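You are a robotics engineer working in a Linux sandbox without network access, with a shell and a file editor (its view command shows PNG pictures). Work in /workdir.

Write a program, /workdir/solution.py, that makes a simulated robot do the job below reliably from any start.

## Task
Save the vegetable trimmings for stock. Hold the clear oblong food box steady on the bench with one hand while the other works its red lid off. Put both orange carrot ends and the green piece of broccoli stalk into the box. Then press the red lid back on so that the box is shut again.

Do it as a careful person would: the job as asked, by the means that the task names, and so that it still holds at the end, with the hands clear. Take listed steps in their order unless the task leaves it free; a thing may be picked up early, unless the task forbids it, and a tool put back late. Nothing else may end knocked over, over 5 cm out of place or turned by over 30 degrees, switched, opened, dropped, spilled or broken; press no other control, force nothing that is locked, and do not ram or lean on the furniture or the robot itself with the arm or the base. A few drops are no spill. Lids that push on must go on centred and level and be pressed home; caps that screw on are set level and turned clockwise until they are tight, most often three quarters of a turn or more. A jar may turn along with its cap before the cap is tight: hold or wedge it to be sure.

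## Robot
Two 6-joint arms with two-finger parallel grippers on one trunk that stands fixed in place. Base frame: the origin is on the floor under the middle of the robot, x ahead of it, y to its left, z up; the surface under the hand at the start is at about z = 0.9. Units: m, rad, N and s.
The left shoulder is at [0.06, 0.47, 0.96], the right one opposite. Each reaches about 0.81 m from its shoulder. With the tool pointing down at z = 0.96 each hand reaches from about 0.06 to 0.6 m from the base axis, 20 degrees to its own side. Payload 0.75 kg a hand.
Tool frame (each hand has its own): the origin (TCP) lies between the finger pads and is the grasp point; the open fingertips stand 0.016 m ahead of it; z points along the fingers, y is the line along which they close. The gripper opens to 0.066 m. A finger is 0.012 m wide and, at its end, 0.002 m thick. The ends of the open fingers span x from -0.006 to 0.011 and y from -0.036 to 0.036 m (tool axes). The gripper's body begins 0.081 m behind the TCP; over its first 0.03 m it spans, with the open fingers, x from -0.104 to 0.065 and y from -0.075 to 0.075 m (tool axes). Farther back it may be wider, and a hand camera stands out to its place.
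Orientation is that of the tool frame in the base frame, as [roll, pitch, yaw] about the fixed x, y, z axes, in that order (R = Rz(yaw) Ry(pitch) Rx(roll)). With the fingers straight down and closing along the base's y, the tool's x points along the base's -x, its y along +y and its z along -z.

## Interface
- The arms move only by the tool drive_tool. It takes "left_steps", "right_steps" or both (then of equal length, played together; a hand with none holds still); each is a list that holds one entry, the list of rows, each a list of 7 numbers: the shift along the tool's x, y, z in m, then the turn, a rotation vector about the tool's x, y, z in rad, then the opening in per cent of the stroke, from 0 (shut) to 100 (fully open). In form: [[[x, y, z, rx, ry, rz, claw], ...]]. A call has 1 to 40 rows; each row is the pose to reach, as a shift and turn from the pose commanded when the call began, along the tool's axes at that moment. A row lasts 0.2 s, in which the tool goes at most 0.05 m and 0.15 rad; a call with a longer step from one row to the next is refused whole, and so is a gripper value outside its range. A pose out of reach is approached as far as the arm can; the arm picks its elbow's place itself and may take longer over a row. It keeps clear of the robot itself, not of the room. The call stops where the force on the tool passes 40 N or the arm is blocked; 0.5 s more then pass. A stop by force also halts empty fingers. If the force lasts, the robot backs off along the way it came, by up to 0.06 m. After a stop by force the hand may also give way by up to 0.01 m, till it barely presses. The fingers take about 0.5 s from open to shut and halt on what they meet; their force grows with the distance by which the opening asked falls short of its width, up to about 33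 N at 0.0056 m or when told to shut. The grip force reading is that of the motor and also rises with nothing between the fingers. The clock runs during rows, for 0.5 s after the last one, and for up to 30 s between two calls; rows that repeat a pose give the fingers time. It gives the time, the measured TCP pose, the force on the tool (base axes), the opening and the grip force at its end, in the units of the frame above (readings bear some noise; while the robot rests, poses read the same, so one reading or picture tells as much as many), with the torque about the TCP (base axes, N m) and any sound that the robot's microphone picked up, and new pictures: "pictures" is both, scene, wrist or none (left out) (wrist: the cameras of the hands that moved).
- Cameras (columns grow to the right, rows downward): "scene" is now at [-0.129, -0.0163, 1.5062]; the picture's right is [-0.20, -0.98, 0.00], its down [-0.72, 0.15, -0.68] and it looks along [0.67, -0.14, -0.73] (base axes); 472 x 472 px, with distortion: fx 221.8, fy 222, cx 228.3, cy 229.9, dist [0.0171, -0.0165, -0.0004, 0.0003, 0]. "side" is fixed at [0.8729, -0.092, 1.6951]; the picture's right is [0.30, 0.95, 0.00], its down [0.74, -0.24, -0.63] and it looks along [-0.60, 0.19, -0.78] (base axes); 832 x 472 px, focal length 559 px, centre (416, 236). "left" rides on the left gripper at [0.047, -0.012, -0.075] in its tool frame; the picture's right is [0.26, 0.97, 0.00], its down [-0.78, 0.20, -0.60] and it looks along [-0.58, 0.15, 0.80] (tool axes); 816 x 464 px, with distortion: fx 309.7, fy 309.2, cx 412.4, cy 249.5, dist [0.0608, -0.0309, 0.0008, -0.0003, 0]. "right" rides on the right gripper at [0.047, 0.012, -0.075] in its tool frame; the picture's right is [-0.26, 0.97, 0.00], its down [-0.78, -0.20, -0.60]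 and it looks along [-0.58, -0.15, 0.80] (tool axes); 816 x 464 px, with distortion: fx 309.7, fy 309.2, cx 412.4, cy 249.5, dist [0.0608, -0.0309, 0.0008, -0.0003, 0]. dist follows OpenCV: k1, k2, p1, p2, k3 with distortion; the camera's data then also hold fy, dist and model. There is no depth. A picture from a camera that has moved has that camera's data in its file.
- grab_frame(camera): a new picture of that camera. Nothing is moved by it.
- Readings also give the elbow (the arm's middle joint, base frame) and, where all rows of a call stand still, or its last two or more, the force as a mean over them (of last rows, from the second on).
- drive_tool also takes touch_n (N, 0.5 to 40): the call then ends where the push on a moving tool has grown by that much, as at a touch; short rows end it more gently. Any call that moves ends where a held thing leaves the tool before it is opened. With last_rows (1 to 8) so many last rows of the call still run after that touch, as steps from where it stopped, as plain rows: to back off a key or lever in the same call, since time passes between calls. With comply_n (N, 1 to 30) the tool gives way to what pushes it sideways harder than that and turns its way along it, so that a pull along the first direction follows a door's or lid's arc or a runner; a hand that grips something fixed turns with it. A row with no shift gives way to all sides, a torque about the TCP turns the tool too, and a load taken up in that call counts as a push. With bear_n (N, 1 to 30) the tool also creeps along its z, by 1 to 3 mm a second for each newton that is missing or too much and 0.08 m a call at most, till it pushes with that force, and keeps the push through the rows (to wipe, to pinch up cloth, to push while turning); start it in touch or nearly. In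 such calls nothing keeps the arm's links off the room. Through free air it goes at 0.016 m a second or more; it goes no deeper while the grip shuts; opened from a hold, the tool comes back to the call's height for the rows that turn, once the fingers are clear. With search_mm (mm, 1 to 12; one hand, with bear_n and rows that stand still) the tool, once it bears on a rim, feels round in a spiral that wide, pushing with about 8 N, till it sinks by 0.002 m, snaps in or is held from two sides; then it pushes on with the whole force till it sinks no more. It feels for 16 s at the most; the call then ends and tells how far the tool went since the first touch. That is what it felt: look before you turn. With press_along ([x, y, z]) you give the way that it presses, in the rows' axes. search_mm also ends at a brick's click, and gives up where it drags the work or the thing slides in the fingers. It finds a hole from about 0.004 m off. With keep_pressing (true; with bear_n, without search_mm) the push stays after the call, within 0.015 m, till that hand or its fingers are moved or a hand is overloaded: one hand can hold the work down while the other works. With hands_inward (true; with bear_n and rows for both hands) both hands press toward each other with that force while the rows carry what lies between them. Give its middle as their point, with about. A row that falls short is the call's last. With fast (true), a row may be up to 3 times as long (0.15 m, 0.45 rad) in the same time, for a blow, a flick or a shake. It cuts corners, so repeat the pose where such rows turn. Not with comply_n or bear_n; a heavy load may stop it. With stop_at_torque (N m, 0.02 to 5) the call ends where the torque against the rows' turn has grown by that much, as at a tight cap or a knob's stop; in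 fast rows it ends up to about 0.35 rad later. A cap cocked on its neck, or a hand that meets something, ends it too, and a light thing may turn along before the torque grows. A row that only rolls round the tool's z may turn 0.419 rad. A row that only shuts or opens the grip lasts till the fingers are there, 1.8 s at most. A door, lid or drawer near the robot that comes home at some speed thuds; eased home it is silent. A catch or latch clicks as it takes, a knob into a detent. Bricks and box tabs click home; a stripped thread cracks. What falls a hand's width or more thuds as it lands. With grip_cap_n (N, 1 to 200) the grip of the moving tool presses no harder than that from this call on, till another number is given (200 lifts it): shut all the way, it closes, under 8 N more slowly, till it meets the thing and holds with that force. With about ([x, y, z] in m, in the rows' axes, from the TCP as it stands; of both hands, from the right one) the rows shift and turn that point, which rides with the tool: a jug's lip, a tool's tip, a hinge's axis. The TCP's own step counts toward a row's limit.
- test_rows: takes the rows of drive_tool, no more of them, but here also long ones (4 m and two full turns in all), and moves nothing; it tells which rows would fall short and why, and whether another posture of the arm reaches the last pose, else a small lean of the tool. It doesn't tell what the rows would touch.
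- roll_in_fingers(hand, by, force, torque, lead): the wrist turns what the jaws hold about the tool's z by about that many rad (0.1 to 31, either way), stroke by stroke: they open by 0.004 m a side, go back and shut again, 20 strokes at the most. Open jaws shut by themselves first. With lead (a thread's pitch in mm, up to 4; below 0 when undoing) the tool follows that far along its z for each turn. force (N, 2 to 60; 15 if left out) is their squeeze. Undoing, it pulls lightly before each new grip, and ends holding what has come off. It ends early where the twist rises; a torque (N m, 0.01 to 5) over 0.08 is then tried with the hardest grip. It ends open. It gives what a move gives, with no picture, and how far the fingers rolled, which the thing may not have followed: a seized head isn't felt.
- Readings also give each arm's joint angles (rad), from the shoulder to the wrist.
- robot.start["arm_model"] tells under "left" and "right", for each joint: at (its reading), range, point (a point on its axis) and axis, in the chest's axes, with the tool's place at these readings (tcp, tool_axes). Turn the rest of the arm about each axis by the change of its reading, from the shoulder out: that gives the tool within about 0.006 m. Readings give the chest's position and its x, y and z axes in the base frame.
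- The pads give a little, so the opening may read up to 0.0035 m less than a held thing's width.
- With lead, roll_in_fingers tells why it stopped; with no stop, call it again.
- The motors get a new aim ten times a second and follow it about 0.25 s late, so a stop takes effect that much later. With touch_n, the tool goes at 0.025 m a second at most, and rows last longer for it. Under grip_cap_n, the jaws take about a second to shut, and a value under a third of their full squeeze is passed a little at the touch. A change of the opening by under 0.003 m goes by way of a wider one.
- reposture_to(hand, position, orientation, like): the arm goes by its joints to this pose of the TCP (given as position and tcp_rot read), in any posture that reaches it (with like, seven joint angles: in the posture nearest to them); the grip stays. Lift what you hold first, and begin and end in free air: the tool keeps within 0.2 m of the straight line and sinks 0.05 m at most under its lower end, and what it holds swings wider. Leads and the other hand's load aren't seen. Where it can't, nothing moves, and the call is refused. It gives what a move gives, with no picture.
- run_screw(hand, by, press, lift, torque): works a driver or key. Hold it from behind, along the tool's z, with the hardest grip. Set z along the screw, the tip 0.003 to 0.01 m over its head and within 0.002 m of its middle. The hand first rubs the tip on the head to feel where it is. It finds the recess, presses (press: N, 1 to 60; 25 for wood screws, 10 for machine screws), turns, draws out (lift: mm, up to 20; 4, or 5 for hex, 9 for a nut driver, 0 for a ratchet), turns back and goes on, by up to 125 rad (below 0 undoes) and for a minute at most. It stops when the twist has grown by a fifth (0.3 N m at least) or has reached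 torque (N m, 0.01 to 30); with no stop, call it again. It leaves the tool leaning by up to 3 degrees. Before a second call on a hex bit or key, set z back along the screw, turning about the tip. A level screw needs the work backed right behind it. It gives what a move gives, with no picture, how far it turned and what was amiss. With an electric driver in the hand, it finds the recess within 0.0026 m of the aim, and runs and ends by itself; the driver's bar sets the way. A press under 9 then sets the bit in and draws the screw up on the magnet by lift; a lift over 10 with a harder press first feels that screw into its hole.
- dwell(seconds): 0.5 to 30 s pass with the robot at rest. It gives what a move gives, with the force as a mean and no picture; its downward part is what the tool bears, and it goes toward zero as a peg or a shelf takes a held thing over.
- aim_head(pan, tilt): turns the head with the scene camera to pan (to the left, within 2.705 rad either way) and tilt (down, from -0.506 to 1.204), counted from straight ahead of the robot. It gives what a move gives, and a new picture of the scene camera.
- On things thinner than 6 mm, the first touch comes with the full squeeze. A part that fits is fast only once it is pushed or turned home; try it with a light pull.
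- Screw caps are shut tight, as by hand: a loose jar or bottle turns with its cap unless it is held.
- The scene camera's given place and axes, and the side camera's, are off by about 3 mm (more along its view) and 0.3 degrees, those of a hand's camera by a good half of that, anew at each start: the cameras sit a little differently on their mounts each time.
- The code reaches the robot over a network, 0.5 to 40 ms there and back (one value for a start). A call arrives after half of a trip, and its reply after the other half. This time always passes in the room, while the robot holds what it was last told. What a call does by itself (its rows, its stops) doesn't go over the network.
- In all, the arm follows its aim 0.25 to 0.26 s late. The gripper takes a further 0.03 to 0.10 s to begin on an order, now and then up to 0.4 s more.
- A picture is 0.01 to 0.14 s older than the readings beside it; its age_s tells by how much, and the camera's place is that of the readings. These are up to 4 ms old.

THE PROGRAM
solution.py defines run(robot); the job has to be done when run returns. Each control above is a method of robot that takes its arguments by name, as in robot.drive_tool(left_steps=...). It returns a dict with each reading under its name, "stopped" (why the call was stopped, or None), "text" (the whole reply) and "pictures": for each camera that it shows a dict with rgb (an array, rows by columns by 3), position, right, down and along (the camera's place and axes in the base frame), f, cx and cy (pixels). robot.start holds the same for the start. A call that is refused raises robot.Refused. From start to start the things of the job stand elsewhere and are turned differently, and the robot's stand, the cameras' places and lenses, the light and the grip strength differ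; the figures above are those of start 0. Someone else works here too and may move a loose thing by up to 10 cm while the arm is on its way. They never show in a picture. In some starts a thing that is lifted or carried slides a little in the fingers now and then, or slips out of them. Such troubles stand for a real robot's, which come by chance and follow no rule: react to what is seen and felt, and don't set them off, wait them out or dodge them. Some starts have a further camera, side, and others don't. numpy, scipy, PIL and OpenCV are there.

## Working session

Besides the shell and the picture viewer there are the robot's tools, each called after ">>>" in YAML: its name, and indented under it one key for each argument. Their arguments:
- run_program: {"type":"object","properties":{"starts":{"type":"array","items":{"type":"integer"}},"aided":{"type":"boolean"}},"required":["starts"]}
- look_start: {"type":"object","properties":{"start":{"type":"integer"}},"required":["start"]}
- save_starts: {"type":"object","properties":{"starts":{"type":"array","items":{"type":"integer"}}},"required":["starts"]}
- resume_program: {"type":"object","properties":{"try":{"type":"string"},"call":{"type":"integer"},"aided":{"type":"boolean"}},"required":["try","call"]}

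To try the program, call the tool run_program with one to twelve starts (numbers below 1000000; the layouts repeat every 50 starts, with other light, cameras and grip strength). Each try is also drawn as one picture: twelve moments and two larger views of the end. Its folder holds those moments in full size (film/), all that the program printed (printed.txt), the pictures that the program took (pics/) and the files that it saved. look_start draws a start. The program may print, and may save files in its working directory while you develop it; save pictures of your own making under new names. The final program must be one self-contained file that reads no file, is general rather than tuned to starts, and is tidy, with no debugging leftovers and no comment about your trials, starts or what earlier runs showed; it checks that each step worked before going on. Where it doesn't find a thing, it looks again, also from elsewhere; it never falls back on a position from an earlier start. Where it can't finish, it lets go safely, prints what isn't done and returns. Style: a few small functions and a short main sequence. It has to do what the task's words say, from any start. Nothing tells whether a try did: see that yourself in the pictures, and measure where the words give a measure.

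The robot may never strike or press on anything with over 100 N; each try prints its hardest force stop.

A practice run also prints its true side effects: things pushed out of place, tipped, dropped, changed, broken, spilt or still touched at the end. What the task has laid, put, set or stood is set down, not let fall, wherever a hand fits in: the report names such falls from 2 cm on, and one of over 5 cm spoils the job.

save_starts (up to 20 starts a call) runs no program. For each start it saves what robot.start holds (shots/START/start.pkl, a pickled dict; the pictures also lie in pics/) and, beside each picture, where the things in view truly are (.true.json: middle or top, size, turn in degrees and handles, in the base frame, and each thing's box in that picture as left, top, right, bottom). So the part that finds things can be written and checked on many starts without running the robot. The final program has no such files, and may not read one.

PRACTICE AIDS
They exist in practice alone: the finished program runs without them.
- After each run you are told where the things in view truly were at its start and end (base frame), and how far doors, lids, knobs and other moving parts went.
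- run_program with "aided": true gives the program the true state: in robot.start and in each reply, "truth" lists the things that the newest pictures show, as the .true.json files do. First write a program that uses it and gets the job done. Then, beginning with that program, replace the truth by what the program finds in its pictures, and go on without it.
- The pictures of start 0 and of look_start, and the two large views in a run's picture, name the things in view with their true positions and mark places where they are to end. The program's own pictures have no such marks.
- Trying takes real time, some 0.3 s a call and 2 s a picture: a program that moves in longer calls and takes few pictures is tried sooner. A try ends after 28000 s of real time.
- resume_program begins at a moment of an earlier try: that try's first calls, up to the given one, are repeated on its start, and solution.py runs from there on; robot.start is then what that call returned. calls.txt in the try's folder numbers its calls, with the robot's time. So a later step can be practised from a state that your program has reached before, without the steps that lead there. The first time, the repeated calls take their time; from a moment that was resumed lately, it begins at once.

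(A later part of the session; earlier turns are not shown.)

```bash
cd /workdir && cat src/a_geometry.py src/b_shapes.py
```

```text
"""Opens the food box, puts the vegetable trimmings in and presses the lid back on.

Units are m, rad and N, or degrees where a name says so. A hand's pose is that of the point
between its fingertips. The box's frame has its origin on the bench under its middle, the lid's
in the middle of its top; x runs along them to the robot's right, y away from the robot.
"""
from collections import namedtuple
from itertools import product

import cv2
import numpy as np
from scipy.optimize import least_squares
from scipy.spatial.transform import Rotation

UP = np.array([0.0, 0.0, 1.0])
BENCH = 0.9
RIM = 0.061                  # heights over the bench: the open box's rim,
LID_SHUT = 0.068             # the lid's top on the box,
LID_LYING = 0.027            # and the lid's top on the bench
CARRY = BENCH + 0.105        # fingertips this high take a load over the box
STROKE = 0.066
TIP = np.array([0.0032, 0.0, 0.0166])    # the fingertips, seen from the TCP


class Trouble(Exception):
    """A step has not worked; it can be begun again."""


def check(condition, trouble):
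    if not condition:
        raise Trouble(trouble)


# ---------------------------------------------------------------------------------- geometry

def turn(vector):
    return cv2.Rodrigues(np.asarray(vector, float))[0]


def turn_deg(x=0, y=0, z=0):
    return Rotation.from_euler("xyz", [x, y, z], degrees=True).as_matrix()


def aim(heading_deg, slope_deg, roll_deg=0):
    """Orientation of fingers that point along a heading and down; unrolled, the camera is below."""
    return turn_deg(y=90 + slope_deg, z=heading_deg) @ turn_deg(z=roll_deg)


class Pose:
    """A position p and an orientation R; @ applies it to another pose or to points."""

    def __init__(self, p=(0, 0, 0), R=np.eye(3)):
        self.p, self.R = np.array(p, float), R

    def __matmul__(self, other):
        if isinstance(other, Pose):
            return Pose(self @ other.p, self.R @ other.R)
        return np.asarray(other, float) @ self.R.T + self.p

    def inverse(self):
        return Pose(-self.p @ self.R, self.R.T)

    def moved(self, shift=(0, 0, 0), by=(0, 0, 0), about=None):
        """Shifted, and turned by a rotation vector about a point, in the base's axes."""
        about, R = self.p if about is None else about, turn(by)
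        return Pose(about + shift + R @ (self.p - about), R @ self.R)

    def backed(self, distance):
        return self @ Pose(-distance * UP)

    def at_height(self, z):
        return Pose([*self.p[:2], z], self.R)

    def way_to(self, other):
        return np.r_[other.p - self.p, Rotation.from_matrix(other.R @ self.R.T).as_rotvec()]

    def distance(self, other):
        """Measured along the bench."""
        return np.linalg.norm(other.p[:2] - self.p[:2])

    @property
    def yaw_deg(self):
        return np.degrees(np.arctan2(self.R[1, 0], self.R[0, 0]))


def on_bench(x, y, yaw_deg=0):
    return Pose([x, y, BENCH], turn_deg(z=yaw_deg))


def oblong(a, b, radius, z=0.0, count=120):
    """Evenly spaced points round a rounded rectangle of half sides a and b, and their normals."""
    angle = np.radians(np.r_[np.add.outer([0, 90, 180, 270], np.linspace(0, 90, 31)).ravel(), 360])
    sx, sy = np.repeat([(1, 1), (-1, 1), (-1, -1), (1, -1), (1, 1)], [31, 31, 31, 31, 1], axis=0).T
    x, y = sx * (a - radius) + radius * np.cos(angle), sy * (b - radius) + radius * np.sin(angle)
    run = np.r_[0, np.cumsum(np.hypot(np.diff(x), np.diff(y)))]
    x, y, angle = (np.interp((np.arange(count) + 0.5) / count * run[-1], run, v) for v in (x, y, angle))
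    return np.column_stack([x, y, 0 * x + z]), np.column_stack([np.cos(angle), np.sin(angle), 0 * x])


def solid(*rings):
    return np.vstack([oblong(*ring, count=36)[0] for ring in rings])


# ------------------------------------------------------------------------------------ shapes

Kind = namedtuple("Kind", "name hues_deg points half_sides radius")
Thing = namedtuple("Thing", "kind pose")

CARROT = Kind("carrot end", (12, 42), solid((.016, .016, .016, 0), (.015, .015, .015, .0115),
                                            (.006, .006, .006, .017)), (.016, .016), .016)
STALK = Kind("broccoli stalk", (62, 110), solid((.021, .009, .003, 0), (.0225, .011, .004, .004),
                                                (.0225, .011, .004, .014), (.021, .009, .003, .018)),
             (.0225, .011), .003)
LID = Kind("lid", (-25, 11), solid((.083, .047, .029, 0), (.085, .0493, .031, -.002),
                                   (.085, .0493, .031, -.017), (.085, .025, .001, -.027)),
           (.085, .0493), .031)
BOX = Kind("box", None, solid((.071, .036, .018, 0), (.085, .0493, .031, LID_SHUT)), (.085, .0493), .02)
TRIMMINGS = {CARROT.name: 2, STALK.name: 1}
BOX_RINGS = (.081, .045, .027, RIM), (.0755, .0395, .0215, RIM), (.069, .033, .017, .002)


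def gap(thing, points):
    """How far the points are from the upright prism round a thing; below zero inside it."""
    local = thing.pose.inverse() @ points
    over = np.abs(local[..., :2]) - thing.kind.half_sides + thing.kind.radius
    aside = np.linalg.norm(np.maximum(over, 0), axis=-1) + np.minimum(over.max(-1), 0) - thing.kind.radius
    return np.maximum(aside, local[..., 2] - thing.kind.points[:, 2].max())


def finger_corners(side, opening, depths):
    """A finger's four long edges at these depths behind its tip, in the hand's frame."""
    d = np.asarray(depths)[:, None]
    y = side * (opening / 2 + 0.0002)
    return [[x, y + side * out, 0] + d * [flare, side * spread, -1]
            for (x, flare), (out, spread) in product(((.0049, .205), (-.0048, -.361)), ((.003, .415), (0, .099)))]


def hand_points(opening):
    """Points on the fingers, on the front of the gripper's body and on its cameras."""
    depths = np.linspace(0, 0.08, 9)
    fingers = [edge for side in (1, -1) for edge in finger_corners(side, opening, depths)]
    rail = list(product((-.035, .03), np.linspace(-.075, .075, 9), [-.097]))
    cameras = list(product(np.linspace(-.107, .062, 10), (-.03, -.01, .01, .03), (-.097, -.12)))
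    return np.vstack(fingers + [rail, cameras])


def edge_arrays(edges):
    return np.array(edges, float).transpose(1, 0, 2)


def finger_edges(eye):
    """Like every edge model: points, tangents and outward ways of the outline seen from eye."""
    edges = []
    for side in (1, -1):
        near, _, _, far = finger_corners(side, STROKE, np.linspace(0.002, 0.03, 15))
        edges += [(p, near[1] - near[0], [1, 0, 0]) for p in near]
        edges += [(p, far[1] - far[0], [0, -side, 0]) for p in far]
        edges += [([x, side * 0.0332, 0], [1, 0, 0], [0, -side, 0]) for x in np.linspace(-.0032, .0033, 8)]
    return edge_arrays(edges)


def box_edges(eye):
    rings = [oblong(*ring, count=70) for ring in BOX_RINGS]
    return edge_arrays([(p, np.cross(UP, n), n) for points, normals in rings for p, n in zip(points, normals)])


def tab_edges(eye, end):
    outer, inner, half = end * 0.0847, end * 0.0835, 0.0252
    x = outer if eye[2] > -0.026 else inner
    edges = [([x, y, -LID_LYING], [0, 1, 0], -UP) for y in np.linspace(-0.9, 0.9, 14) * half]
    return edges + [([inner if y * eye[1] > half else outer, y * half, z - LID_LYING], UP, [0, y, 0])
                    for y in (1, -1) for z in (.0015, .003, .0045, .006)]


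def lid_edges(eye):
    skirt, bevel_down, bevel_in = 0.017, 0.0018, 0.0024
    ring, normals = oblong(*LID.half_sides, LID.radius)
    tangents, facing = np.cross(UP, normals), ((eye - ring) * normals).sum(1)
    side_seen, top_seen = facing > 0, eye[2] > 0
    bevel_seen = facing * bevel_down + (eye[2] + bevel_down) * bevel_in > 0
    hem, edges = side_seen & (eye[2] > -skirt), []
    if abs(eye[0]) > 0.088:
        end = np.sign(eye[0])
        hem &= (end * ring[:, 0] < 0.07) | (np.abs(ring[:, 1]) > 0.029)
        edges += tab_edges(eye, end)
    for i in np.flatnonzero(side_seen != np.roll(side_seen, 1)):
        p = ring[i] + (ring[i - 1] - ring[i]) * facing[i] / (facing[i] - facing[i - 1])
        edges += [(p - UP * share * skirt, UP, normals[i]) for share in (.25, .45, .65, .85)]
    for points, seen in ((ring - UP * bevel_down, side_seen != bevel_seen),
                         (ring - normals * bevel_in, bevel_seen != top_seen)):
        edges += zip(points[seen], tangents[seen], normals[seen] + UP)
    return edge_arrays(edges + [(p - UP * skirt, t, -UP) for p, t in zip(ring[hem], tangents[hem])])
```

```bash
cd /workdir && cat src/c_pictures.py dev/o2.py t15.py
```

```text
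# ---------------------------------------------------------------------------------- pictures

class View:
    """A picture, with its colour cast taken out, and the camera that took it."""

    def __init__(self, picture):
        rgb = picture["rgb"].astype(np.float32)
        low, high = rgb.min(-1), rgb.max(-1)
        grey = np.median(rgb[(low > 0.7 * high) & (low > 40) & (high < 235)], axis=0)
        self.rgb = rgb * (grey.mean() / grey).astype(np.float32)
        axes = np.column_stack([picture["right"], picture["down"], picture["along"]])
        self.pose = Pose(picture["position"], Rotation.from_matrix(axes).as_matrix())
        self.focal = np.array([picture["f"], picture.get("fy", picture["f"])])
        self.centre = np.array([picture["cx"], picture["cy"]])
        self.distortion = np.array(picture.get("dist", np.zeros(5)), float)
        self.hidden = np.zeros(rgb.shape[:2], np.uint8)
        hue, self.saturation, self.value = cv2.split(cv2.cvtColor(self.rgb, cv2.COLOR_RGB2HSV))
        self.hue = (hue + 60) % 360 - 60

    def project(self, points):
        local = self.pose.inverse() @ points
        x, y = np.moveaxis(local[..., :2] / np.maximum(local[..., 2:], 1e-3), -1, 0)
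        k1, k2, p1, p2, k3 = self.distortion
        r2 = np.minimum(x * x + y * y, 3.0)
        k = 1 + r2 * (k1 + r2 * (k2 + r2 * k3))
        bent = [x * k + 2 * p1 * x * y + p2 * (r2 + 2 * x * x), y * k + 2 * p2 * x * y + p1 * (r2 + 2 * y * y)]
        return np.stack(bent, -1) * self.focal + self.centre

    def on_plane(self, pixel, z):
        """The point at height z that a pixel shows; None if it looks too flat for that."""
        lens = np.vstack([np.column_stack([np.diag(self.focal), self.centre]), UP])
        ray = self.pose.R @ [*cv2.undistortPoints(np.array([[pixel]], float), lens, self.distortion).ravel(), 1]
        return self.pose.p + ray * (z - self.pose.p[2]) / ray[2] if ray[2] < -0.2 else None

    def hide(self, points):
        hull = cv2.convexHull(np.clip(self.project(points), -9999, 9999).round().astype(np.int32))
        cv2.fillConvexPoly(self.hidden, hull, 1)
        cv2.polylines(self.hidden, [hull], True, 1, 9)

    def shows(self, pixels, unless=None):
        blocked = self.hidden if unless is None else self.hidden | unless
        u, v = np.moveaxis(np.clip(np.round(pixels), -1, 9999).astype(int), -1, 0)
        height, width = blocked.shape
        return (u > 3) & (u < width - 4) & (v > 3) & (v < height - 4) & (blocked[v % height, u % width] == 0)

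    def sample(self, pixels):
        return cv2.remap(self.rgb, pixels.astype(np.float32), None, cv2.INTER_LINEAR, borderMode=cv2.BORDER_REPLICATE)

    def coloured(self, kind):
        low, high = kind.hues_deg
        return (self.hue > low) & (self.hue < high) & (self.saturation > 0.27) & (self.value > 35)


def plan_grid(middle, span, cell):
    """Points of a level square about middle; columns run along the base's x, rows along its y."""
    x, y = np.meshgrid(*[np.arange(-span, span + cell / 2, cell)] * 2)
    return middle + np.stack([x, y, 0 * x], -1)


def redness(rgb):
    return (rgb[..., 0] - rgb[..., 1:].mean(-1)) / (rgb.sum(-1) + 25)


def leaves_red(inner, outer):
    a, b = redness(inner), redness(outer)
    return (a - b) * (a > 0.1) * (b < 0.6 * a) / 0.06


def leaves_dark(inner, outer):
    a, b = np.sqrt(inner.max(-1)), np.sqrt(outer.max(-1))
    return (b - a) * (a < 9.5) / 1.5


def changes_shade(inner, outer):
    return np.minimum(np.abs((inner - outer).mean(-1)) / 3, 6)


def find_steps(view, pixels, normals, reach, contrast):
    """How far along each normal the clearest step in colour lies, and whether there is one."""
    along, half = np.arange(-reach - 3, reach + 3.01, 0.5), 5
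    middles, rows = along[half:-half], np.arange(len(pixels))
    lines = view.sample(pixels[:, None] + normals[:, None] * along[:, None])
    steps = contrast(lines[:, :-2 * half], lines[:, 2 * half:])
    best = np.argmax(steps * np.exp(-0.3 * (middles / reach) ** 2), axis=1)
    window = lines[rows[:, None], best[:, None] + np.arange(2 * half + 1)]
    window = window - window[:, -2:].mean(1, keepdims=True)
    inner = window[:, :2].mean(1, keepdims=True)
    share = np.clip((window * inner).sum(-1) / ((inner ** 2).sum(-1) + 1e-6), 0, 1)
    return middles[best] + (share.sum(1) - half - 0.5) / 2, steps[rows, best] > 1


Fit = namedtuple("Fit", "hits share pose")


def fit_edges(view, model, contrast, guess, spread, reaches, about=None, nudge=(0, 0, 0)):
    """Moves guess, which may be off by spread (m, rad), till the model's edges lie on the picture's."""
    x, prior = np.r_[nudge, 0, 0, 0.0], np.repeat(spread, 3) ** -2.0

    def placed(x):
        return guess.moved(x[:3], x[3:], about)

    for reach in reaches:
        pose = placed(x)
        points, tangents, outward = model(pose.inverse() @ view.pose.p)
        pixels = view.project(pose @ points)
        along, out = (view.project(pose @ (points + 1e-4 * way)) - pixels for way in (tangents, outward))
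        normals = along[:, ::-1] * [1, -1] / (np.linalg.norm(along, axis=1, keepdims=True) + 1e-12)
        normals *= np.sign((normals * out).sum(1, keepdims=True))
        offsets, found = find_steps(view, pixels, normals, reach, contrast)
        targets = pixels + normals * offsets[:, None]
        found &= view.shows(targets)
        if found.sum() < 10:
            return Fit(0, 0, guess)

        def misses(x):
            return ((view.project(placed(x) @ points) - targets) * normals).sum(1)[found]

        for scale in np.maximum(reach / np.array([4, 6, 8, 10]), 0.6):
            miss = misses(x)
            slopes = np.column_stack([(misses(x + step) - miss) / 1e-5 for step in np.eye(6) * 1e-5])
            weighted = slopes.T * 0.25 / (1 + (miss / scale) ** 2)
            x = x - np.linalg.solve(weighted @ slopes + np.diag(prior), weighted @ miss + prior * x)
    hits = (np.abs(miss) < 1.2).sum()
    return Fit(hits, hits / max(view.shows(pixels).sum(), hits, 1), placed(x))


def fit_outline(view, kind, outline, guess, spread):
    """Fits a shape to the free sides of a patch of colour; None unless they match."""
    ways = oblong(1, 1, 1, count=24)[1][:, :2]
    extent = outline @ ways.T
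    covers = (view.value < 55) | (view.saturation > 0.4)
    free = view.shows(outline[extent.argmax(0)] + 3 * ways, unless=covers)
    if free.sum() < 10:
        return None

    def misses(x):
        pixels = view.project(guess.moved(x[:3] * spread[:3], x[3:] * spread[3:]) @ kind.points)
        return np.r_[((pixels @ ways.T).max(0) - extent.max(0) - 0.3)[free], x]

    result = least_squares(misses, np.zeros(6), loss="soft_l1", max_nfev=30)
    miss, size = np.sqrt(np.mean(result.fun[:-6] ** 2)), np.ptp(extent, axis=0).mean()
    pose = guess.moved(result.x[:3] * spread[:3], result.x[3:] * spread[3:])
    return Fit(-result.cost, free.mean(), pose) if miss < 0.6 + 0.035 * size else None


def find_things(view, kind, z, height_spread=0.001, tilt_spread=0.001):
    """All things of a kind in a picture; z is the height at which their frames are expected."""
    spread = np.array([0.2, 0.2, height_spread, tilt_spread, tilt_spread, 3])
    patches = cv2.morphologyEx(view.coloured(kind).astype(np.uint8), cv2.MORPH_OPEN, np.ones((2, 2), np.uint8))
    things = []
    for outline in cv2.findContours(patches, cv2.RETR_EXTERNAL, cv2.CHAIN_APPROX_NONE)[0]:
        area, outline = cv2.contourArea(outline), outline[:, 0] - 0.5
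        middle = view.on_plane(outline.mean(0), z)
        if middle is None or area < 8:
            continue
        guesses = [Pose(middle, turn_deg(z=yaw)) for yaw in (-90, -30, -150)[:1 if kind is CARROT else 3]]
        whole = cv2.contourArea(cv2.convexHull(view.project(guesses[0] @ kind.points).astype(np.float32)))
        fits = [fit_outline(view, kind, outline, guess, spread) for guess in guesses if 0.2 < area / whole < 2]
        if any(fits):
            pose = max(filter(None, fits), key=lambda fit: fit.hits).pose
            things.append(Thing(kind, pose @ Pose(R=turn_deg(z=180 * (pose.R[1, 0] > 0)))))
    return things


def nearest(things, pose):
    return min(things, key=lambda thing: thing.pose.distance(pose), default=None)


def fit_lid(view, guess, about):
    """The lid's exact pose, if it is near guess; about is the point where guess is best."""
    nudges = np.vstack([np.zeros(3), np.eye(3), -np.eye(3)]) * 0.005
    fit = max((fit_edges(view, lid_edges, leaves_red, guess, (0.005, 0.05), (16, 10, 6, 4, 3, 3), about, nudge)
               for nudge in nudges), key=lambda fit: fit.hits)
    return fit.pose if fit.hits > 30 and fit.share > 0.55 else None


def search_rim(view, near):
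    """The place within a hand's length of near where edges run most like the box's rim."""
    cell, grid = 0.0015, plan_grid(near.p + RIM * UP, 0.21, 0.0015)
    pixels = view.project(grid)
    shade = cv2.GaussianBlur(view.sample(pixels).mean(-1), (0, 0), 0.8)
    slope = cv2.Sobel(shade, cv2.CV_32F, 1, 0) + 1j * cv2.Sobel(shade, cv2.CV_32F, 0, 1)
    usable = cv2.erode(view.shows(pixels).astype(np.uint8), np.ones((3, 3), np.uint8))
    grain = usable * slope ** 2 / (np.abs(slope) ** 2 + 15 ** 2)     # an edge's direction, without its sign
    points, normals = (np.vstack(part) for part in zip(*[oblong(*ring) for ring in BOX_RINGS[:2]]))
    best = (-np.inf, near)
    for yaw in range(-180, 0, 3):
        R, stencil = turn_deg(z=yaw), np.zeros((121, 121), complex)
        u, v = (60 + points @ R.T / cell)[:, :2].round().astype(int).T
        stencil[v, u] = (normals @ R.T @ [1, 1j, 0]) ** 2
        score = sum(cv2.filter2D(part(grain).astype(np.float32), -1, part(stencil), borderType=cv2.BORDER_CONSTANT)
                    for part in (np.real, np.imag))
        _, top, _, (u, v) = cv2.minMaxLoc(cv2.GaussianBlur(score, (0, 0), 0.8))
        if top > best[0]:
            best = top, on_bench(*grid[v, u, :2], yaw)
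    return best[1]


def fit_box(view, near):
    """The open box's pose, from the faint edges of its flange and floor; None if they are not seen."""
    view.hidden |= cv2.dilate((view.saturation > 0.27).astype(np.uint8), np.ones((7, 7), np.uint8))
    guess = search_rim(view, near)
    sight = (view.pose.p - guess.p) / np.linalg.norm(view.pose.p - guess.p)
    fit = max((fit_edges(view, box_edges, changes_shade, guess, (0.004, 0.012), (4, 3, 2, 2),
                         guess.p + RIM * UP, sight * nudge) for nudge in (0, 0.004, -0.004)), key=lambda fit: fit.hits)
    return fit


def bench_room(view, middle):
    """Points round middle, and how far each is from anything that is not bare bench."""
    cell, grid = 0.005, plan_grid(on_bench(*middle.p[:2]).p, 0.5, 0.005)
    pixels = view.project(grid)
    rough = cv2.morphologyEx(cv2.GaussianBlur(view.sample(pixels), (0, 0), 0.7), cv2.MORPH_GRADIENT, np.ones((3, 3)))
    plain = (rough.max(-1) < 0.3 * np.median(view.sample(pixels))) & view.shows(pixels)
    areas = cv2.connectedComponents(plain.astype(np.uint8), connectivity=4)[1]
    close = plain & (np.linalg.norm(grid - grid[100, 100], axis=-1) < 0.18)
    bare = areas == np.bincount(areas[close]).argmax()
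    return grid, cv2.distanceTransform(bare.astype(np.uint8), cv2.DIST_L2, 5) * cell


import json,sys,glob,os,pickle,time
exec(''.join(open('/workdir/src/'+f).read() for f in sorted(os.listdir('/workdir/src')) if f.endswith('.py')))
np.set_printoptions(precision=4, suppress=True, linewidth=170)
def load(f):
    pic=json.load(open(f.replace('.png','.json'))); pic['rgb']=cv2.imread(f)[...,::-1].copy(); return pic
def grid(ims,cols,f):
    H=max(i.shape[0] for i in ims); W=max(i.shape[1] for i in ims)
    ims=[cv2.copyMakeBorder(i,0,H-i.shape[0],0,W-i.shape[1],0) for i in ims]
    while len(ims)%cols: ims.append(np.zeros_like(ims[0]))
    cv2.imwrite(f,np.vstack([np.hstack(ims[i:i+cols]) for i in range(0,len(ims),cols)]))
def TRUE(s):
    out={}
    for f in glob.glob(f'/workdir/shots/{s}/pics/*.true.json'):
        for t in json.load(open(f))['things']: out[(t['name'],tuple(t.get('centre',t.get('top',[0,0,0]))))]=t
    return list(out.values())
def bgr(view): return np.clip(view.rgb[...,::-1],0,255).astype(np.uint8).copy()
def dots(im,view,pts,col=(0,255,0),s=1):
    for a in view.project(pts):
        if np.abs(a).max()<5000: cv2.circle(im,tuple(int(round(x)) for x in (a+.5)*s-.5),1 if s>1 else 0,col,-1)
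    return im
exec(open('dev/o2.py').read())
ims=[]
for s in range(35):
    st=pickle.load(open(f'shots/{s}/start.pkl','rb')); t0=time.time(); v=View(st['pictures']['scene']); T=TRUE(s); out=[]
    for kind,z,hs,ts in((LID,0.968,0.03,0.001),(CARROT,0.9,0.001,0.001),(STALK,0.9,0.001,0.001)):
        tr=[t for t in T if t['name']==kind.name]; f=find_things(v,kind,z,hs,ts)
        for th in f:
            t=min(tr,key=lambda t:np.linalg.norm(t['centre'][:2]-th.pose.p[:2])); e=(th.pose.p-[*t['centre'][:2],z])*1000
            out.append(f"{kind.name[:3]}{e.round().astype(int)[:3 if kind is LID else 2]}"+('' if kind is CARROT else '%.0f'%((th.pose.yaw_deg-t['yaw']+90)%180-90)))
        if kind is LID: lid=f[0]
    print(s,' '.join(out),'%.1fs'%(time.time()-t0))
    g,room=bench_room(v,lid.pose); im=np.clip(v.sample(v.project(g))[...,::-1],0,255).astype(np.uint8); im[room>0.045]=im[room>0.045]*[0.5,1,0.5]; im[room==0]=im[room==0]*[0.6,0.6,1]
    ims.append(cv2.resize(im.transpose(1,0,2)[::-1,::-1][10:150],None,fx=1.3,fy=1.3))
grid(ims,7,'v/a.png')
```

```bash
cd /workdir && cat dev/lib.py dev/common.py dev/seat.py dev/e14.py; cat t14.py; cat mk.sh lg.sh lg2.sh mont.py
```

```text
import numpy as np, cv2, pickle
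from scipy.spatial.transform import Rotation as Rot
np.set_printoptions(precision=4, suppress=True, linewidth=160)
def unit(v):
    v=np.asarray(v,float); return v/np.linalg.norm(v)
def frame(z,y):
    z=unit(z); y=np.asarray(y,float); y=unit(y-z*(y@z)); return np.column_stack([np.cross(y,z),y,z])
def aim(az,el,roll=0):
    """fingers point toward azimuth az, el below the horizon (deg); camera underneath"""
    a,e=np.radians(az),np.radians(el)
    R=frame([np.cos(a)*np.cos(e),np.sin(a)*np.cos(e),-np.sin(e)],[-np.sin(a),np.cos(a),0])
    return R@Rot.from_euler('z',roll,degrees=True).as_matrix()
class Bot:
    def __init__(s,robot):
        s.r=robot; s.last=robot.start; s.cmd={}; s.grip={}; s.n=0; s.log=[]
        for h in('left','right'):
            s.cmd[h]=s.pose(h); s.grip[h]=100.
    def pose(s,h):
        return np.array(s.last[h+'_position'],float),Rot.from_euler('xyz',s.last[h+'_tcp_rot']).as_matrix()
    def rows(s,h,p,R,g,n):
        p0,R0=s.cmd[h]; d=R0.T@(p-p0); w=Rot.from_matrix(R0.T@R).as_rotvec()
        return [[*map(float,d*(i+1)/n),*map(float,w*(i+1)/n),float(g)] for i in range(n)]
    def move(s,h,p=None,R=None,g=None,step=0.04,turn=0.13,hold=1,tag='',**kw):
        p0,R0=s.cmd[h]
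        p=p0 if p is None else np.array(p,float); R=R0 if R is None else R
        if g is not None: s.grip[h]=g
        n=int(max(1,np.ceil(np.linalg.norm(p-p0)/step),np.ceil(Rot.from_matrix(R0.T@R).magnitude()/turn)))
        rows=s.rows(h,p,R,s.grip[h],n); rows+= [rows[-1]]*hold
        s.last=s.r.drive_tool(**{h+'_steps':[rows]},**kw); s.cmd[h]=(p,R)
        s.show(h,tag); return s.last
    def show(s,h,tag=''):
        s.n+=1
        p,R=s.pose(h); pc,Rc=s.cmd[h]; L=s.last
        print(f"[{s.n}] {tag} {h} t={L['time']:.1f} p={p} err={(p-pc)*1000} rot={np.degrees(Rot.from_matrix(R@Rc.T).as_rotvec()).round(1)} F={L[h+'_ft_force']} M={L[h+'_moment']} w={L[h+'_grip_width']} gf={L[h+'_grip_force']} stop={L['stopped']} {L.get('sound','')}")
        s.log.append({k:v for k,v in L.items()})
    def grab(s,c):
        r=s.r.grab_frame(camera=c); s.n+=1; s.log.append(dict(r)); return r
    def save(s):
        pickle.dump(s.log,open('log.pkl','wb'))
def thing(rep,name):
    T=rep['truth']
    if isinstance(T,dict): T=T['things']
    return [t for t in T if t['name']==name]
class Kin:
    def __init__(s,start,h):
        m=start['arm_model'][h]; k=[0,1,3,4,5,6]; s.k=k
        c=np.array(start['chest position']); A=np.array(start['chest axes']).T
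        s.q0=np.array(m['at'])[k]; s.lim=np.array(m['range'])[k]
        s.pt=np.array(m['point'])[k]@A.T+c; s.ax=np.array([unit(a) for a in np.array(m['axis'])[k]@A.T])
        s.p=A@m['tcp']+c; s.R=Rot.from_matrix(A@np.array(m['tool_axes']).T).as_matrix()
    def fk(s,q):
        R=np.eye(3); t=np.zeros(3); ax=[];pt=[]
        for a,o,d in zip(s.ax,s.pt,q-s.q0):
            ax.append(R@a); pt.append(R@o+t); S=cv2.Rodrigues(a*d)[0]; t=t+R@(o-S@o); R=R@S
        p=R@s.p+t; ax=np.array(ax)
        return p,R@s.R,np.vstack([np.cross(ax,p-np.array(pt)).T,ax.T])
    def ik(s,p,R,q):
        q=np.array(q,float)
        for i in range(60):
            pp,RR,J=s.fk(q); e=np.concatenate([p-pp,cv2.Rodrigues(R@RR.T)[0].ravel()])
            if np.abs(e).max()<2e-5: return q,True
            d=np.linalg.solve(J.T@J+1e-5*np.eye(6),J.T@e); q=q+d*min(1,0.3/np.abs(d).max())
        return q,False
BAND=np.array([2.5,15.5,5.5,2.5,3.0,2.0])*1e-3
LOG=[]
def log(*a):
    with open('log.txt','a') as f: print(*a,file=f)
def rotvec(R): return Rot.from_matrix(R).as_rotvec()
def turn(v): return Rot.from_rotvec(v).as_matrix()
class Rig:
    def __init__(s,robot):
        s.robot=robot; s.last=robot.start; s.calls=0
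        s.left=Arm(s,'left'); s.right=Arm(s,'right')
    def call(s,name,**kw):
        s.calls+=1; r=getattr(s.robot,name)(**kw)
        if 'left_position' in r: s.last=r
        return r
    def look(s,c): return Camera(s.call('grab_frame',camera=c)['pictures'][c])
    def truth(s,*names):
        T=s.last.get('truth',[])
        return ' | '.join(f"{t['name']} {t['centre']} y{t['yaw']} t{t['tilt']}" for t in T if t['name'] in (names or ('lid','food box')))
class Arm:
    def __init__(s,rig,h):
        s.rig=rig; s.h=h; s.kin=Kin(rig.robot.start,h); s.cmd=s.pose(); s.grip=100.
        s.q=np.array(rig.last[h+'_joint angles'])[s.kin.k]; s.q=s.kin.ik(*s.pose(),s.q)[0]
        s.sag=np.zeros(6); s.qc=s.q.copy()
    def read(s,k): return s.rig.last[s.h+'_'+k]
    def pose(s): return np.array(s.read('position'),float),Rot.from_euler('xyz',s.read('tcp_rot')).as_matrix()
    def drive(s,poses,grip=None,free=True,tag='',**kw):
        if grip is not None: s.grip=float(grip)
        for i in range(0,len(poses),40):
            p0,R0=s.cmd; part=poses[i:i+40]
            rows=[[*map(float,R0.T@(p-p0)),*map(float,rotvec(R0.T@R)),s.grip] for p,R in part]
            r=s.rig.call('drive_tool',**{s.h+'_steps':[rows]},**kw); s.cmd=part[-1]
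            q0=s.q; s.q=s.kin.ik(*s.pose(),np.array(s.read('joint angles'))[s.kin.k])[0]
            if r['stopped']:
                s.qc=s.q+s.sag; s.cmd=s.kin.fk(s.qc)[:2]; break
            s.qc=s.kin.ik(*s.cmd,s.q)[0]
            if free:
                e=s.qc-s.q; moved=np.abs(s.q-q0)>0.004
                s.sag=np.where(moved,e-s.way*BAND,np.clip(s.sag,e-BAND,e+BAND))
        p,R=s.pose()
        log(f"[{s.rig.calls}] {tag} {s.h} t={r['time']:.1f} p={p} cmd-p={((s.cmd[0]-p)*1000).round(1)} F={s.read('ft_force')} w={s.read('grip_width')} gf={s.read('grip_force')}",r['stopped'] or '',[l for l in r['text'].split('\n') if 'sound' in l or 'heard' in l] or '',s.rig.truth() if r.get('pictures') else '')
        return not r['stopped']
    def go(s,p,R=None,grip=None,step=0.028,tol=0.0015,tries=3,free=True,tag='',**kw):
        """straight line until the reading is at p,R"""
        p=np.array(p,float); R=s.pose()[1] if R is None else R
        for k in range(tries):
            p0,R0=s.pose(); w=rotvec(R@R0.T)
            if k and np.linalg.norm(p-p0)<tol and np.linalg.norm(w)<0.008: break
            n=int(max(1,np.ceil(np.linalg.norm(p-p0)/step),np.ceil(np.linalg.norm(w)/0.10)))
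            q=s.q; lead=s.qc-s.q; poses=[]; s.way=np.zeros(6)
            for i in range(1,n+1):
                qn,ok=s.kin.ik(p0+(p-p0)*i/n,turn(w*i/n)@R0,q)
                assert ok and (qn>s.kin.lim[:,0]).all() and (qn<s.kin.lim[:,1]).all(),('out of reach',qn)
                moves=np.abs(qn-q)>0.0015/n; s.way=np.where(moves,np.sign(qn-q),s.way)
                lead=np.where(moves,s.sag+s.way*BAND,lead); q=qn
                poses.append(s.kin.fk(q+lead)[:2])
            a,A=s.cmd; b,B=poses[0]; m=int(max(np.linalg.norm(b-a)/0.045,np.linalg.norm(rotvec(B@A.T))/0.14))
            poses=[(a+(b-a)*(j+1)/(m+1),turn(rotvec(B@A.T)*(j+1)/(m+1))@A) for j in range(m)]+poses
            if not s.drive(poses,grip,free,tag=tag,**kw): return False
            log('      off',((s.pose()[0]-p)*1000).round(1),np.degrees(rotvec(s.pose()[1]@R.T)).round(1))
        return True
    def shove(s,d,step=0.004,hold=0,**kw):
        """shift the command by d, whatever the tool meets"""
        p,R=s.cmd; d=np.array(d,float); n=int(max(1,np.ceil(np.linalg.norm(d)/step)))
        return s.drive([(p+d*min(i+1,n)/n,R) for i in range(n+hold)],free=False,**kw)
    def jaws(s,g,rows=2,**kw): return s.drive([s.cmd]*rows,g,free=False,**kw)
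def rz(d): return Rot.from_euler('z',d,degrees=True).as_matrix()
TIP=np.array([0.0032,0,0.0166])
class Hand:
    """arm with a calibration: true = read + dp, dR @ read"""
    def __init__(s,arm):
        s.a=arm; s.dp=np.zeros(3); s.dR=np.eye(3); s.mounted=0
        c=Camera(arm.rig.robot.start['pictures'][arm.h]); st=arm.rig.robot.start
        s.mount=None
    def pose(s):
        p,R=s.a.pose(); return p+s.dp,s.dR@R
    def go(s,p,R,**kw): return s.a.go(p-s.dp,s.dR.T@R,**kw)
    def look(s):
        cam=s.a.rig.look(s.a.h); half=s.a.read('grip_width')/2
        if s.mount is None or (s.mounted<0.97 and half>0.0325):
            (p,R),n,fr,_=fit_edges(cam,finger_edges,leaves_dark,s.a.pose(),[.002]*3+[.004]*3,(20,12,6,3),pivot=cam.p)
            if fr>s.mounted or s.mount is None: s.mount=R.T@(cam.p-p),R.T@cam.R; s.mounted=fr; log('   mount',s.a.h,(s.mount[0]*1000).round(1),round(fr,2))
        p,R=s.pose(); cam.p=p+R@s.mount[0]; cam.R=R@s.mount[1]; hide_fingers(cam,p,R,half); return cam
    def see(s,lid,sp,sr,cam=None):
        cam=cam or s.look(); tcp=s.pose()[0]; k=min(sp,0.01); reaches=(24,16,10,6,4,3,3) if sp>0.004 else (12,8,5,3,3)
        nud=[[0,0,0]]+[d*k*sg for d in np.eye(3) for sg in(1,-1)]
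        return max((fit_edges(cam,lid_edges,leaves_red,lid,[sp]*3+[sr]*3,reaches,pivot=tcp,nudge=d) for d in nud),key=lambda x:x[1])
    def calibrate(s,lid,sp=0.01,sr=0.06):
        (p,R),n,fr,dbg=s.see(lid,sp,sr); tcp=s.pose()[0]; S=lid[1]@R.T
        s.dp=s.dp+lid[0]+S@(tcp-p)-tcp; s.dR=S@s.dR
        log('   calib',s.a.h,(s.dp*1000).round(1),np.degrees(rotvec(s.dR)).round(1),n,round(fr,2),'tip',s.tip_in(lid))
    def report(s,lid,sp=0.004,sr=0.05):
        (p,R),n,fr,dbg=s.see(lid,sp,sr)
        log('   sees',s.a.h,(lid[1].T@(p-lid[0])*1000).round(1),np.degrees(rotvec(lid[1].T@R)).round(1),n,round(fr,2),'tip',s.tip_in((p,R))); return p,R
    def tip_in(s,lid):
        p,R=s.pose(); return (lid[1].T@(p+R@TIP-lid[0])*1000).round(1)
def at(lid,tip,Rl):
    """TCP pose whose fingertips are at tip (lid frame) with orientation Rl (lid frame)"""
    p,R=lid; Rt=R@Rl
    return p+R@np.array(tip)-Rt@TIP,Rt
def hold_box(L,lid,phi=35,al=23,z=-0.0612,side=1,deep=0.0):
    # lid frame x points from the left end to the right end; side=+1: hand swung toward -y(lid) = toward the robot
    Rl=aim(side*al,phi); a=np.radians(al); fw=np.array([np.cos(a),side*np.sin(a),0]); u=np.array([-np.sin(a),side*np.cos(a),0])
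    A=np.array([-0.0545,-side*0.036,0]); B=np.array([-0.071,side*0.0195,0])
    c=u*((A+B)@u/2)+fw*(B@fw+0.0065+deep-0.003)+[0,0,z]; log('target',c*1000)
    L.go(*at(lid,c-fw*0.08+[0,0,0.14],Rl),tries=1,tag='L over'); L.calibrate(lid)
    L.go(*at(lid,c-fw*0.06+[0,0,0.075],Rl),tries=1,tag='L near'); L.calibrate(lid,0.004,0.02)
    for d in(0.05,0.032,0.016):
        L.go(*at(lid,c-Rl[:,2]*d,Rl),tries=1,step=0.008,tag='L low'); L.calibrate(lid,0.003,0.005)
        log('      lateral',(L.tip_in(lid)-c*1000)@u)
    L.go(*at(lid,c,Rl),tag='L in',step=0.004,tries=1,pictures='both'); L.report(lid)
    for cap in(3,14):
        L.a.jaws(78,8,tag='L shut %d'%cap,pictures='wrist',grip_cap_n=cap); lid=L.report(lid)
        if L.a.read('grip_width')<0.054: break
    return lid
def grip_tab(R,lid,pitch=45,c=(0.0835,0,-0.0295)):
    Rl=aim(180,pitch); c=np.array(c)
    R.go(*at(lid,c+[0.06,0,0.12],Rl),tries=1,tag='R over'); R.calibrate(lid)
    R.go(*at(lid,c+[0.05,0,0.06],Rl),tries=1,tag='R near'); R.calibrate(lid,0.004,0.02)
    for d in(0.04,0.018):
        R.go(*at(lid,c-Rl[:,2]*d,Rl),tries=1,step=0.008,tag='R low'); R.calibrate(lid,0.003,0.005)
    R.go(*at(lid,c,Rl),step=0.004,tries=1,tag='R on'); R.report(lid)
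    R.a.jaws(55,6,tag='R shut',grip_cap_n=5); R.a.jaws(0,3,tag='R shut',grip_cap_n=200,pictures='both'); return R.report(lid)
def popped(rig): return 'pop' in rig.last['text']
def twist(H,point,w,n=2,**kw):
    p,R=H.a.cmd; point=point-H.dp
    return H.a.drive([(point+turn(w*(i+1)/n)@(p-point),turn(w*(i+1)/n)@R) for i in range(n)],free=False,**kw)
def pinch_rim(R,lid,x=-0.038,y=-0.0435,el=65):
    Rl=aim(180,el,180); c=np.array([x,y,-0.002])
    R.go(*at(lid,c+[0.09,0,0.10],Rl),tries=1,tag='R over'); R.calibrate(lid)
    R.go(*at(lid,c-Rl[:,2]*0.05,Rl),tries=1,tag='R near'); R.calibrate(lid,0.004,0.02)
    R.go(*at(lid,c-Rl[:,2]*0.015,Rl),tries=1,grip=45,step=0.008,tag='R low'); R.calibrate(lid,0.003,0.005)
    R.go(*at(lid,c+Rl[:,2]*0.003,Rl),step=0.004,tries=1,tag='R on',pictures='both',free=False); R.report(lid)
    R.a.jaws(0,8,tag='R shut',grip_cap_n=5); R.a.jaws(0,3,tag='R shut',grip_cap_n=200,pictures='both'); return R.report(lid)
def keep(rig,L,R,**more):
    st={h:dict(cmd=H.a.cmd,grip=H.a.grip,q=H.a.q,sag=H.a.sag,qc=H.a.qc,dp=H.dp,dR=H.dR,mount=H.mount,mounted=H.mounted,kin=H.a.kin.__dict__) for h,H in(('L',L),('R',R))}
    pickle.dump((st,more,rig.calls),open('state%d.pkl'%rig.calls,'wb')); log('kept',rig.calls)
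def restore(robot,f):
    st,more,calls=pickle.load(open(f,'rb')); rig=Rig.__new__(Rig); rig.robot=robot; rig.last=robot.start; rig.calls=calls; out=[]
    for h,n in(('L','left'),('R','right')):
        a=Arm.__new__(Arm); a.rig=rig; a.h=n; a.kin=Kin.__new__(Kin); a.kin.__dict__=st[h]['kin']; H=Hand.__new__(Hand); H.a=a
        for k in('cmd','grip','q','sag','qc'): setattr(a,k,st[h][k])
        for k in('dp','dR','mount','mounted'): setattr(H,k,st[h][k])
        setattr(rig,n,a); out.append(H)
    return rig,out[0],out[1],more
def tc(rig,n): return np.array(thing(rig.last,n)[0]['centre'],float)
CORNER=np.array([-0.083,-0.047,-0.017])
def lid_at(box,d,pitch,roll):
    S=Rot.from_euler('xy',[roll,-pitch],degrees=True).as_matrix(); p,R=box
    return p+R@(CORNER+[0,0,0.010]+np.array(d)/1000-S@CORNER),R@S
def carry(H,held,lid,**kw):
    R=lid[1]@held[1].T; return H.go(lid[0]-R@held[0],R,**kw)
def rel(rig):
    b,l=thing(rig.last,'food box')[0],thing(rig.last,'lid')[0]
    log('        lid-box',(rz(90)@(np.array(l['centre'])-b['centre'])*1000-[0,0,29]).round(0),l['yaw']-b['yaw'],'tilt',l['tilt'],b['tilt'],b['centre'])
def yaw(R): return np.degrees(np.arctan2(R[1,0],R[0,0]))
def run(robot):
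    rig=Rig(robot); L,R=Hand(rig.left),Hand(rig.right); D=[]
    c=np.array(thing(robot.start,'lid')[0]['centre']); lid=(np.array([c[0],c[1],0.968]),rz(-90))
    def note(H,tag,sp=0.012,sr=0.06):
        cam=H.look(); (p,Rm),n,fr,_=H.see(lid,sp,sr,cam); tp,tR=H.pose()
        D.append(dict(h=H.a.h,tag=tag,q=np.array(H.a.read('joint angles')),read=H.a.pose(),rel=(tR.T@(p-tp),tR.T@Rm),n=n,fr=fr,qc=H.a.qc.copy(),F=H.a.read('ft_force'),qk=H.a.q.copy()))
        if fr>0.7:
            S=lid[1]@Rm.T; H.dp=H.dp+lid[0]+S@(tp-p)-tp; H.dR=S@H.dR
        log('   ',tag,(H.dp*1000).round(1),np.degrees(rotvec(H.dR)).round(1),n,round(fr,2),D[-1]['q'],H.a.qc.round(2))
    L.go(np.array([0.28,0.4,1.17]),aim(0,90),tries=1)
    R.go(c+[0,-0.16,0.14],aim(0,90),tries=1); R.look()
    for tip,Rl in(([0,0.02,0.12],aim(90,90)),([0,0.01,0.06],aim(90,90)),([0,-0.05,0.07],aim(90,65)),([0.06,-0.03,0.08],aim(135,65)),([0.11,0,0.06],aim(180,60)),([0.07,0,0.10],aim(180,75)),([0.0,0,0.11],aim(180,90)),
                  ([0,0,0.10],aim(135,90)),([0,0,0.10],aim(45,90)),([0.0,0,0.10],aim(180,90,180)),([0.03,-0.04,0.10],aim(180,65,180)),([-0.01,0,0.08],aim(180,65,180)),([-0.02,-0.043,0.045],aim(180,65,180)),([-0.035,-0.043,0.015],aim(180,65,180)),([-0.02,-0.043,0.045],aim(180,65,180)),([-0.11,0,0.09],aim(180,65,180)),([-0.01,0,0.08],aim(180,65,180))):
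        try: R.go(*at(lid,tip,Rl),tries=1); note(R,str(tip))
        except AssertionError as e: log(e)
    R.go(np.array([0.28,-0.47,1.15]),aim(0,90),tries=1)
    Rl=aim(23,35); c=np.array([-0.0565,-0.0056,-0.0612]); fw=rz(23)[:,0]
    for tip,Rl in(([-0.16,0,0.09],aim(10,55)),([-0.16,-0.04,0.07],aim(35,50)),(c-fw*0.08+[0,0,0.14],Rl),(c-fw*0.06+[0,0,0.075],Rl),(c-Rl[:,2]*0.065,Rl),(c-Rl[:,2]*0.05,Rl),(c-Rl[:,2]*0.032,Rl),(c-Rl[:,2]*0.05,Rl),(c-fw*0.06+[0,0,0.075],Rl),([-0.16,0,0.09],aim(10,55))):
        try: L.go(*at(lid,tip,Rl),tries=1,step=0.015); note(L,str(np.round(tip,3)),0.008,0.03)
        except AssertionError as e: log(e)
    rig.call('drive_tool',right_steps=[[[0,0,0,0,0,0,100]]],pictures='scene'); log(rig.truth())
    pickle.dump((D,lid,{k:v for k,v in robot.start.items() if k!='pictures'}),open('D.pkl','wb'))
exec(open('dev/off.py').read())
from scipy.optimize import least_squares
for s in(25,14,2):
    D,lid,st=pickle.load(open(f'runs/020_start{s}/D.pkl','rb'))
    for h in('right','left'):
        K=Kin(st,h); E=[d for d in D if d['h']==h and d['fr']>0.75]
        for d in E: d['qq']=d['q'][K.k]
        print(s,h,'fk-read mm',np.abs([K.fk(d['qq'])[0]-d['read'][0] for d in E]).max()*1000)
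        def res(x,mode):
            out=[]
            for d in E:
                p,R=d['read']
                if mode=='const': p=p+x[:3]; R=turn(x[3:6])@R
                else:
                    a,A,_=K.fk(d['qq']); dq=x[:6].copy()
                    if mode=='back': dq=dq+x[9:15]*np.clip((d['qc']-d['qk'])/BAND,-1,1)
                    b,B,_=K.fk(d['qq']+dq); p=p+b-a+x[6:9]; R=B@A.T@R
                Rl=R@d['rel'][1]; S=lid[1]@Rl.T
                true_p=lid[0]-S@R@d['rel'][0]
                out.append(np.r_[(p+R@d['rel'][0]-lid[0])*1000,np.degrees(rotvec(S))])
            return np.array(out)
        for mode,n in(('const',6),('joint',9),('back',15)):
            pr=np.array([1/30]*6) if mode=='const' else np.array([1/0.05]*6+[1/0.004]*3+[1/0.005]*6)[:n]
            r=least_squares(lambda x:np.r_[res(x,mode).ravel(),x*pr],np.zeros(n)); e=res(r.x,mode)
            print('  ',mode,'rms',np.sqrt((e**2).mean(0)).round(1),'max',np.abs(e).max(0).round(1),(np.degrees(r.x[:6]).round(1),(r.x[6:9]*1000).round(1),np.degrees(r.x[9:]).round(2)) if mode!='const' else '')
#!/bin/bash
cat dev/lib.py dev/vis.py dev/common.py "$@" > solution.py
#!/bin/bash
d=$(ls -d runs/* | tail -${2:-1} | head -1); echo $d; grep -vE "^ +off" $d/log.txt | sed -E 's/ +/ /g; s/food box/B/; s/\[ /[/g' | tail -${1:-60} | cut -c1-${3:-230}; tail -5 $d/printed.txt | grep -iE "error|line"
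#!/bin/bash
d=$(ls -d runs/* | tail -1); sed -E 's/ +/ /g; s/ gf=[0-9.]+//; s/ t=[0-9.]+//; s/ p=\[[^]]*\]//; s/food box.*//; s/ w=[0-9.]*//' $d/log.txt | awk '/^ off/||/lid-box/{printf "%s",$0; next}{printf "\n%s",$0}' | cut -c1-230; echo; tail -5 $d/printed.txt
import sys,cv2,numpy as np
# mont.py out cols scale files...
out,cols,sc=sys.argv[1],int(sys.argv[2]),float(sys.argv[3])
ims=[]
for f in sys.argv[4:]:
    im=cv2.imread(f); im=cv2.resize(im,None,fx=sc,fy=sc,interpolation=cv2.INTER_AREA if sc<1 else cv2.INTER_CUBIC)
    cv2.putText(im,f.split('/')[-1],(4,14),0,0.45,(0,255,255),1); ims.append(im)
H=max(i.shape[0] for i in ims); W=max(i.shape[1] for i in ims)
ims=[cv2.copyMakeBorder(i,0,H-i.shape[0],0,W-i.shape[1],0) for i in ims]
while len(ims)%cols: ims.append(np.zeros_like(ims[0]))
cv2.imwrite(out,np.vstack([np.hstack(ims[i:i+cols]) for i in range(0,len(ims),cols)]))
```

```bash
cd /workdir && cat dev/e12.py dev/e13.py; cat tab.py; cat shots/3/pics/*scene.true.json | head -60; ls shots/3/pics; ls runs
```

```text
CORNER=np.array([-0.083,-0.047,-0.017])
def lid_at(box,d,pitch,roll):
    S=Rot.from_euler('xy',[roll,-pitch],degrees=True).as_matrix(); p,R=box
    return p+R@(CORNER+[0,0,0.010]+np.array(d)/1000-S@CORNER),R@S
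def carry(H,held,lid,**kw):
    R=lid[1]@held[1].T; return H.go(lid[0]-R@held[0],R,**kw)
def rel(rig):
    b,l=thing(rig.last,'food box')[0],thing(rig.last,'lid')[0]
    log('        lid-box',(rz(90)@(np.array(l['centre'])-b['centre'])*1000-[0,0,29]).round(0),l['yaw']-b['yaw'],'tilt',l['tilt'],b['tilt'],b['centre'])
def yaw(R): return np.degrees(np.arctan2(R[1,0],R[0,0]))
def run(robot):
    rig,L,R,m=restore(robot,'/workdir/runs/016_start0/state40.pkl')
    log(np.degrees(rotvec(rz(90)@m['lid'][1])))
    guess=(m['lid'][0]+R.pose()[0]-m['p0'],m['lid'][1])
    T=((-3,-3,0,2),(-3,3,-2,-2),(3,3,2,2),(3,-3,-2,-2))
    for ex,ey,ez,ew in T:
        log('TRIAL',ex,ey,ez,ew)
        now=R.report(guess,0.004,0.1); p,Rt=R.pose(); held=Rt.T@(now[0]-p),Rt.T@now[1]
        rig.call('drive_tool',right_steps=[[[0,0,0,0,0,0,0]]],pictures='scene')
        b,l=thing(rig.last,'food box')[0],thing(rig.last,'lid')[0]
        box=now[0]+np.array(b['centre'])-l['centre']+[0,0,0.029]+rz(-90)@[ex,ey,ez]/1000, rz(yaw(now[1])-yaw(m['lid'][1])+b['yaw']-l['yaw']+ew)@m['lid'][1]
        carry(R,held,lid_at(box,[-7,-7,16],7,7),tries=1,step=0.008,tag='over')
        for d,p,r in(([-7,-7,-5],7,7),([6,-7,-5],7,7),([8,-7,-5],0,7),([8,7,-5],0,7),([8,9,-7],0,0),([8,9,-10],0,0)):
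            carry(R,held,lid_at(box,d,p,r),tries=1,step=0.003,tag='%s %s %s'%(d,p,r),pictures='scene',free=False); rel(rig)
        if (ex,ey,ez,ew)==T[-1]: break
        guess=lid_at(box,[8,9,20],0,0); carry(R,held,guess,tries=1,step=0.004,tag='up')
    R.a.jaws(40,3,pictures='scene',tag='let go'); rel(rig); lid=lid_at(box,[8,9,-10],0,0)
    p,Rt=R.pose(); R.go(p+[0,0,0.04],Rt,tries=1,tag='up',pictures='both'); rel(rig); lid=R.report(lid,0.005,0.02)
    R.go(*at(lid,[0,0,0.02],aim(180,90,180)),grip=0,tries=1,tag='over',pictures='both')
    R.go(*at(lid,[0,0,0.0],aim(180,90,180)),tries=1,step=0.004,tag='on',pictures='scene'); keep(rig,L,R,lid=lid)
    for i in range(10):
        ok=R.a.shove([0,0,-0.003],tag='press',pictures='scene'); rel(rig); log(rig.last['text'] if 'heard' in rig.last['text'] else '')
        if not ok: break
    R.go(*at(lid,[0,0,0.05],aim(180,90,180)),tries=1,tag='up',pictures='both'); rel(rig)
def run(robot):
    rig,L,R,m=restore(robot,'/workdir/runs/018_start0/state84.pkl'); lid=m['lid']
    R.go(R.pose()[0]+[0,0,0.05],R.pose()[1],grip=100,tries=1,pictures='both'); lid=R.report(lid,0.005,0.02)
    lid=pinch_rim(R,lid,x=0.0); p,Rt=R.pose()
    for d in(0.005,0.01,0.015):
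        R.go(p+[0,0,d],Rt,tries=1,step=0.003,tag='up',pictures='scene'); rel(rig)
    R.go(p,Rt,tries=1,step=0.003,tag='down',pictures='scene'); rel(rig)
    R.a.jaws(40,3,pictures='scene',tag='let go'); rel(rig)
    R.go(p+[0,0,0.05],Rt,tries=1,tag='up',pictures='scene'); rel(rig)
import json,glob,pickle,sys,os
for s in sorted(int(x) for x in os.listdir('shots')):
    d=pickle.load(open(f'shots/{s}/start.pkl','rb'))
    th={}
    for f in glob.glob(f'shots/{s}/pics/*.true.json'):
        for t in json.load(open(f))['things']:
            th[(t['name'],tuple(t['centre']))]=t
    print(s,list(d['pictures']),'L',d['left_position'],'R',d['right_position'],'chest',d['chest position'],d['head pan, tilt'], d['pictures']['scene']['position'])
    for k,t in sorted(th.items()):
        print('    ',k[0],t['centre'],t.get('size'),t.get('yaw'),t.get('foot_top_z'))
{"time_s": 0.0, "things": [{"name": "food box", "centre": [0.31, -0.129, 0.93], "size": [0.162, 0.09, 0.061], "yaw": -90.0, "tilt": 0, "foot_top_z": [0.9, 0.961], "box": [217, 242, 261, 252]}, {"name": "carrot end", "centre": [0.347, 0.041, 0.908], "size": [0.032, 0.032, 0.017], "yaw": -99.0, "tilt": 0, "foot_top_z": [0.9, 0.917], "box": [181, 235, 190, 245]}, {"name": "broccoli stalk", "centre": [0.371, 0.127, 0.909], "size": [0.045, 0.022, 0.018], "yaw": 137.0, "tilt": 0, "foot_top_z": [0.9, 0.918], "box": [153, 232, 166, 244]}, {"name": "carrot end", "centre": [0.456, 0.108, 0.908], "size": [0.032, 0.032, 0.017], "yaw": 74.0, "tilt": 0, "foot_top_z": [0.9, 0.917], "box": [161, 215, 170, 224]}, {"name": "lid", "centre": [0.31, -0.129, 0.959], "size": [0.17, 0.098, 0.017], "yaw": -90.0, "tilt": 0, "foot_top_z": [0.951, 0.968], "box": [210, 215, 267, 247]}, {"name": "sponge", "centre": [0.535, 0.311, 0.916], "corners": [[0.571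, 0.271, 0.903], [0.558, 0.36, 0.903], [0.499, 0.351, 0.917], [0.512, 0.262, 0.929]], "top_z": 0.932, "box": [92, 199, 123, 221]}, {"name": "dirty plate", "centre": [0.625, 0.091, 0.912], "size": [0.27, 0.266, 0.025], "yaw": -90.0, "tilt": 0, "foot_top_z": [0.9, 0.925], "box": [133, 166, 201, 209]}, {"name": "top drawer", "centre": [0.393, 0.262, 0.741], "handles": [[0.21, 0.26, 0.8]], "moves": "slides", "axis": [-1.0, 0.0, 0.0], "now": 0.0, "shut_open": [0.0, 0.42], "box": [37, 276, 203, 320]}]}000_left.json
000_left.png
000_left.true.json
000_right.json
000_right.png
000_right.true.json
000_scene.json
000_scene.png
000_scene.true.json
000_side.json
000_side.png
000_side.true.json
003_start0
004_start0
005_start0
006_start0
007_start0
008_start0
009_start0
010_start0
011_start0
012_start0
013_start0
014_start0
015_start0
016_start0
017_start0
018_start0
019_start0
020_start14
020_start2
020_start25
```

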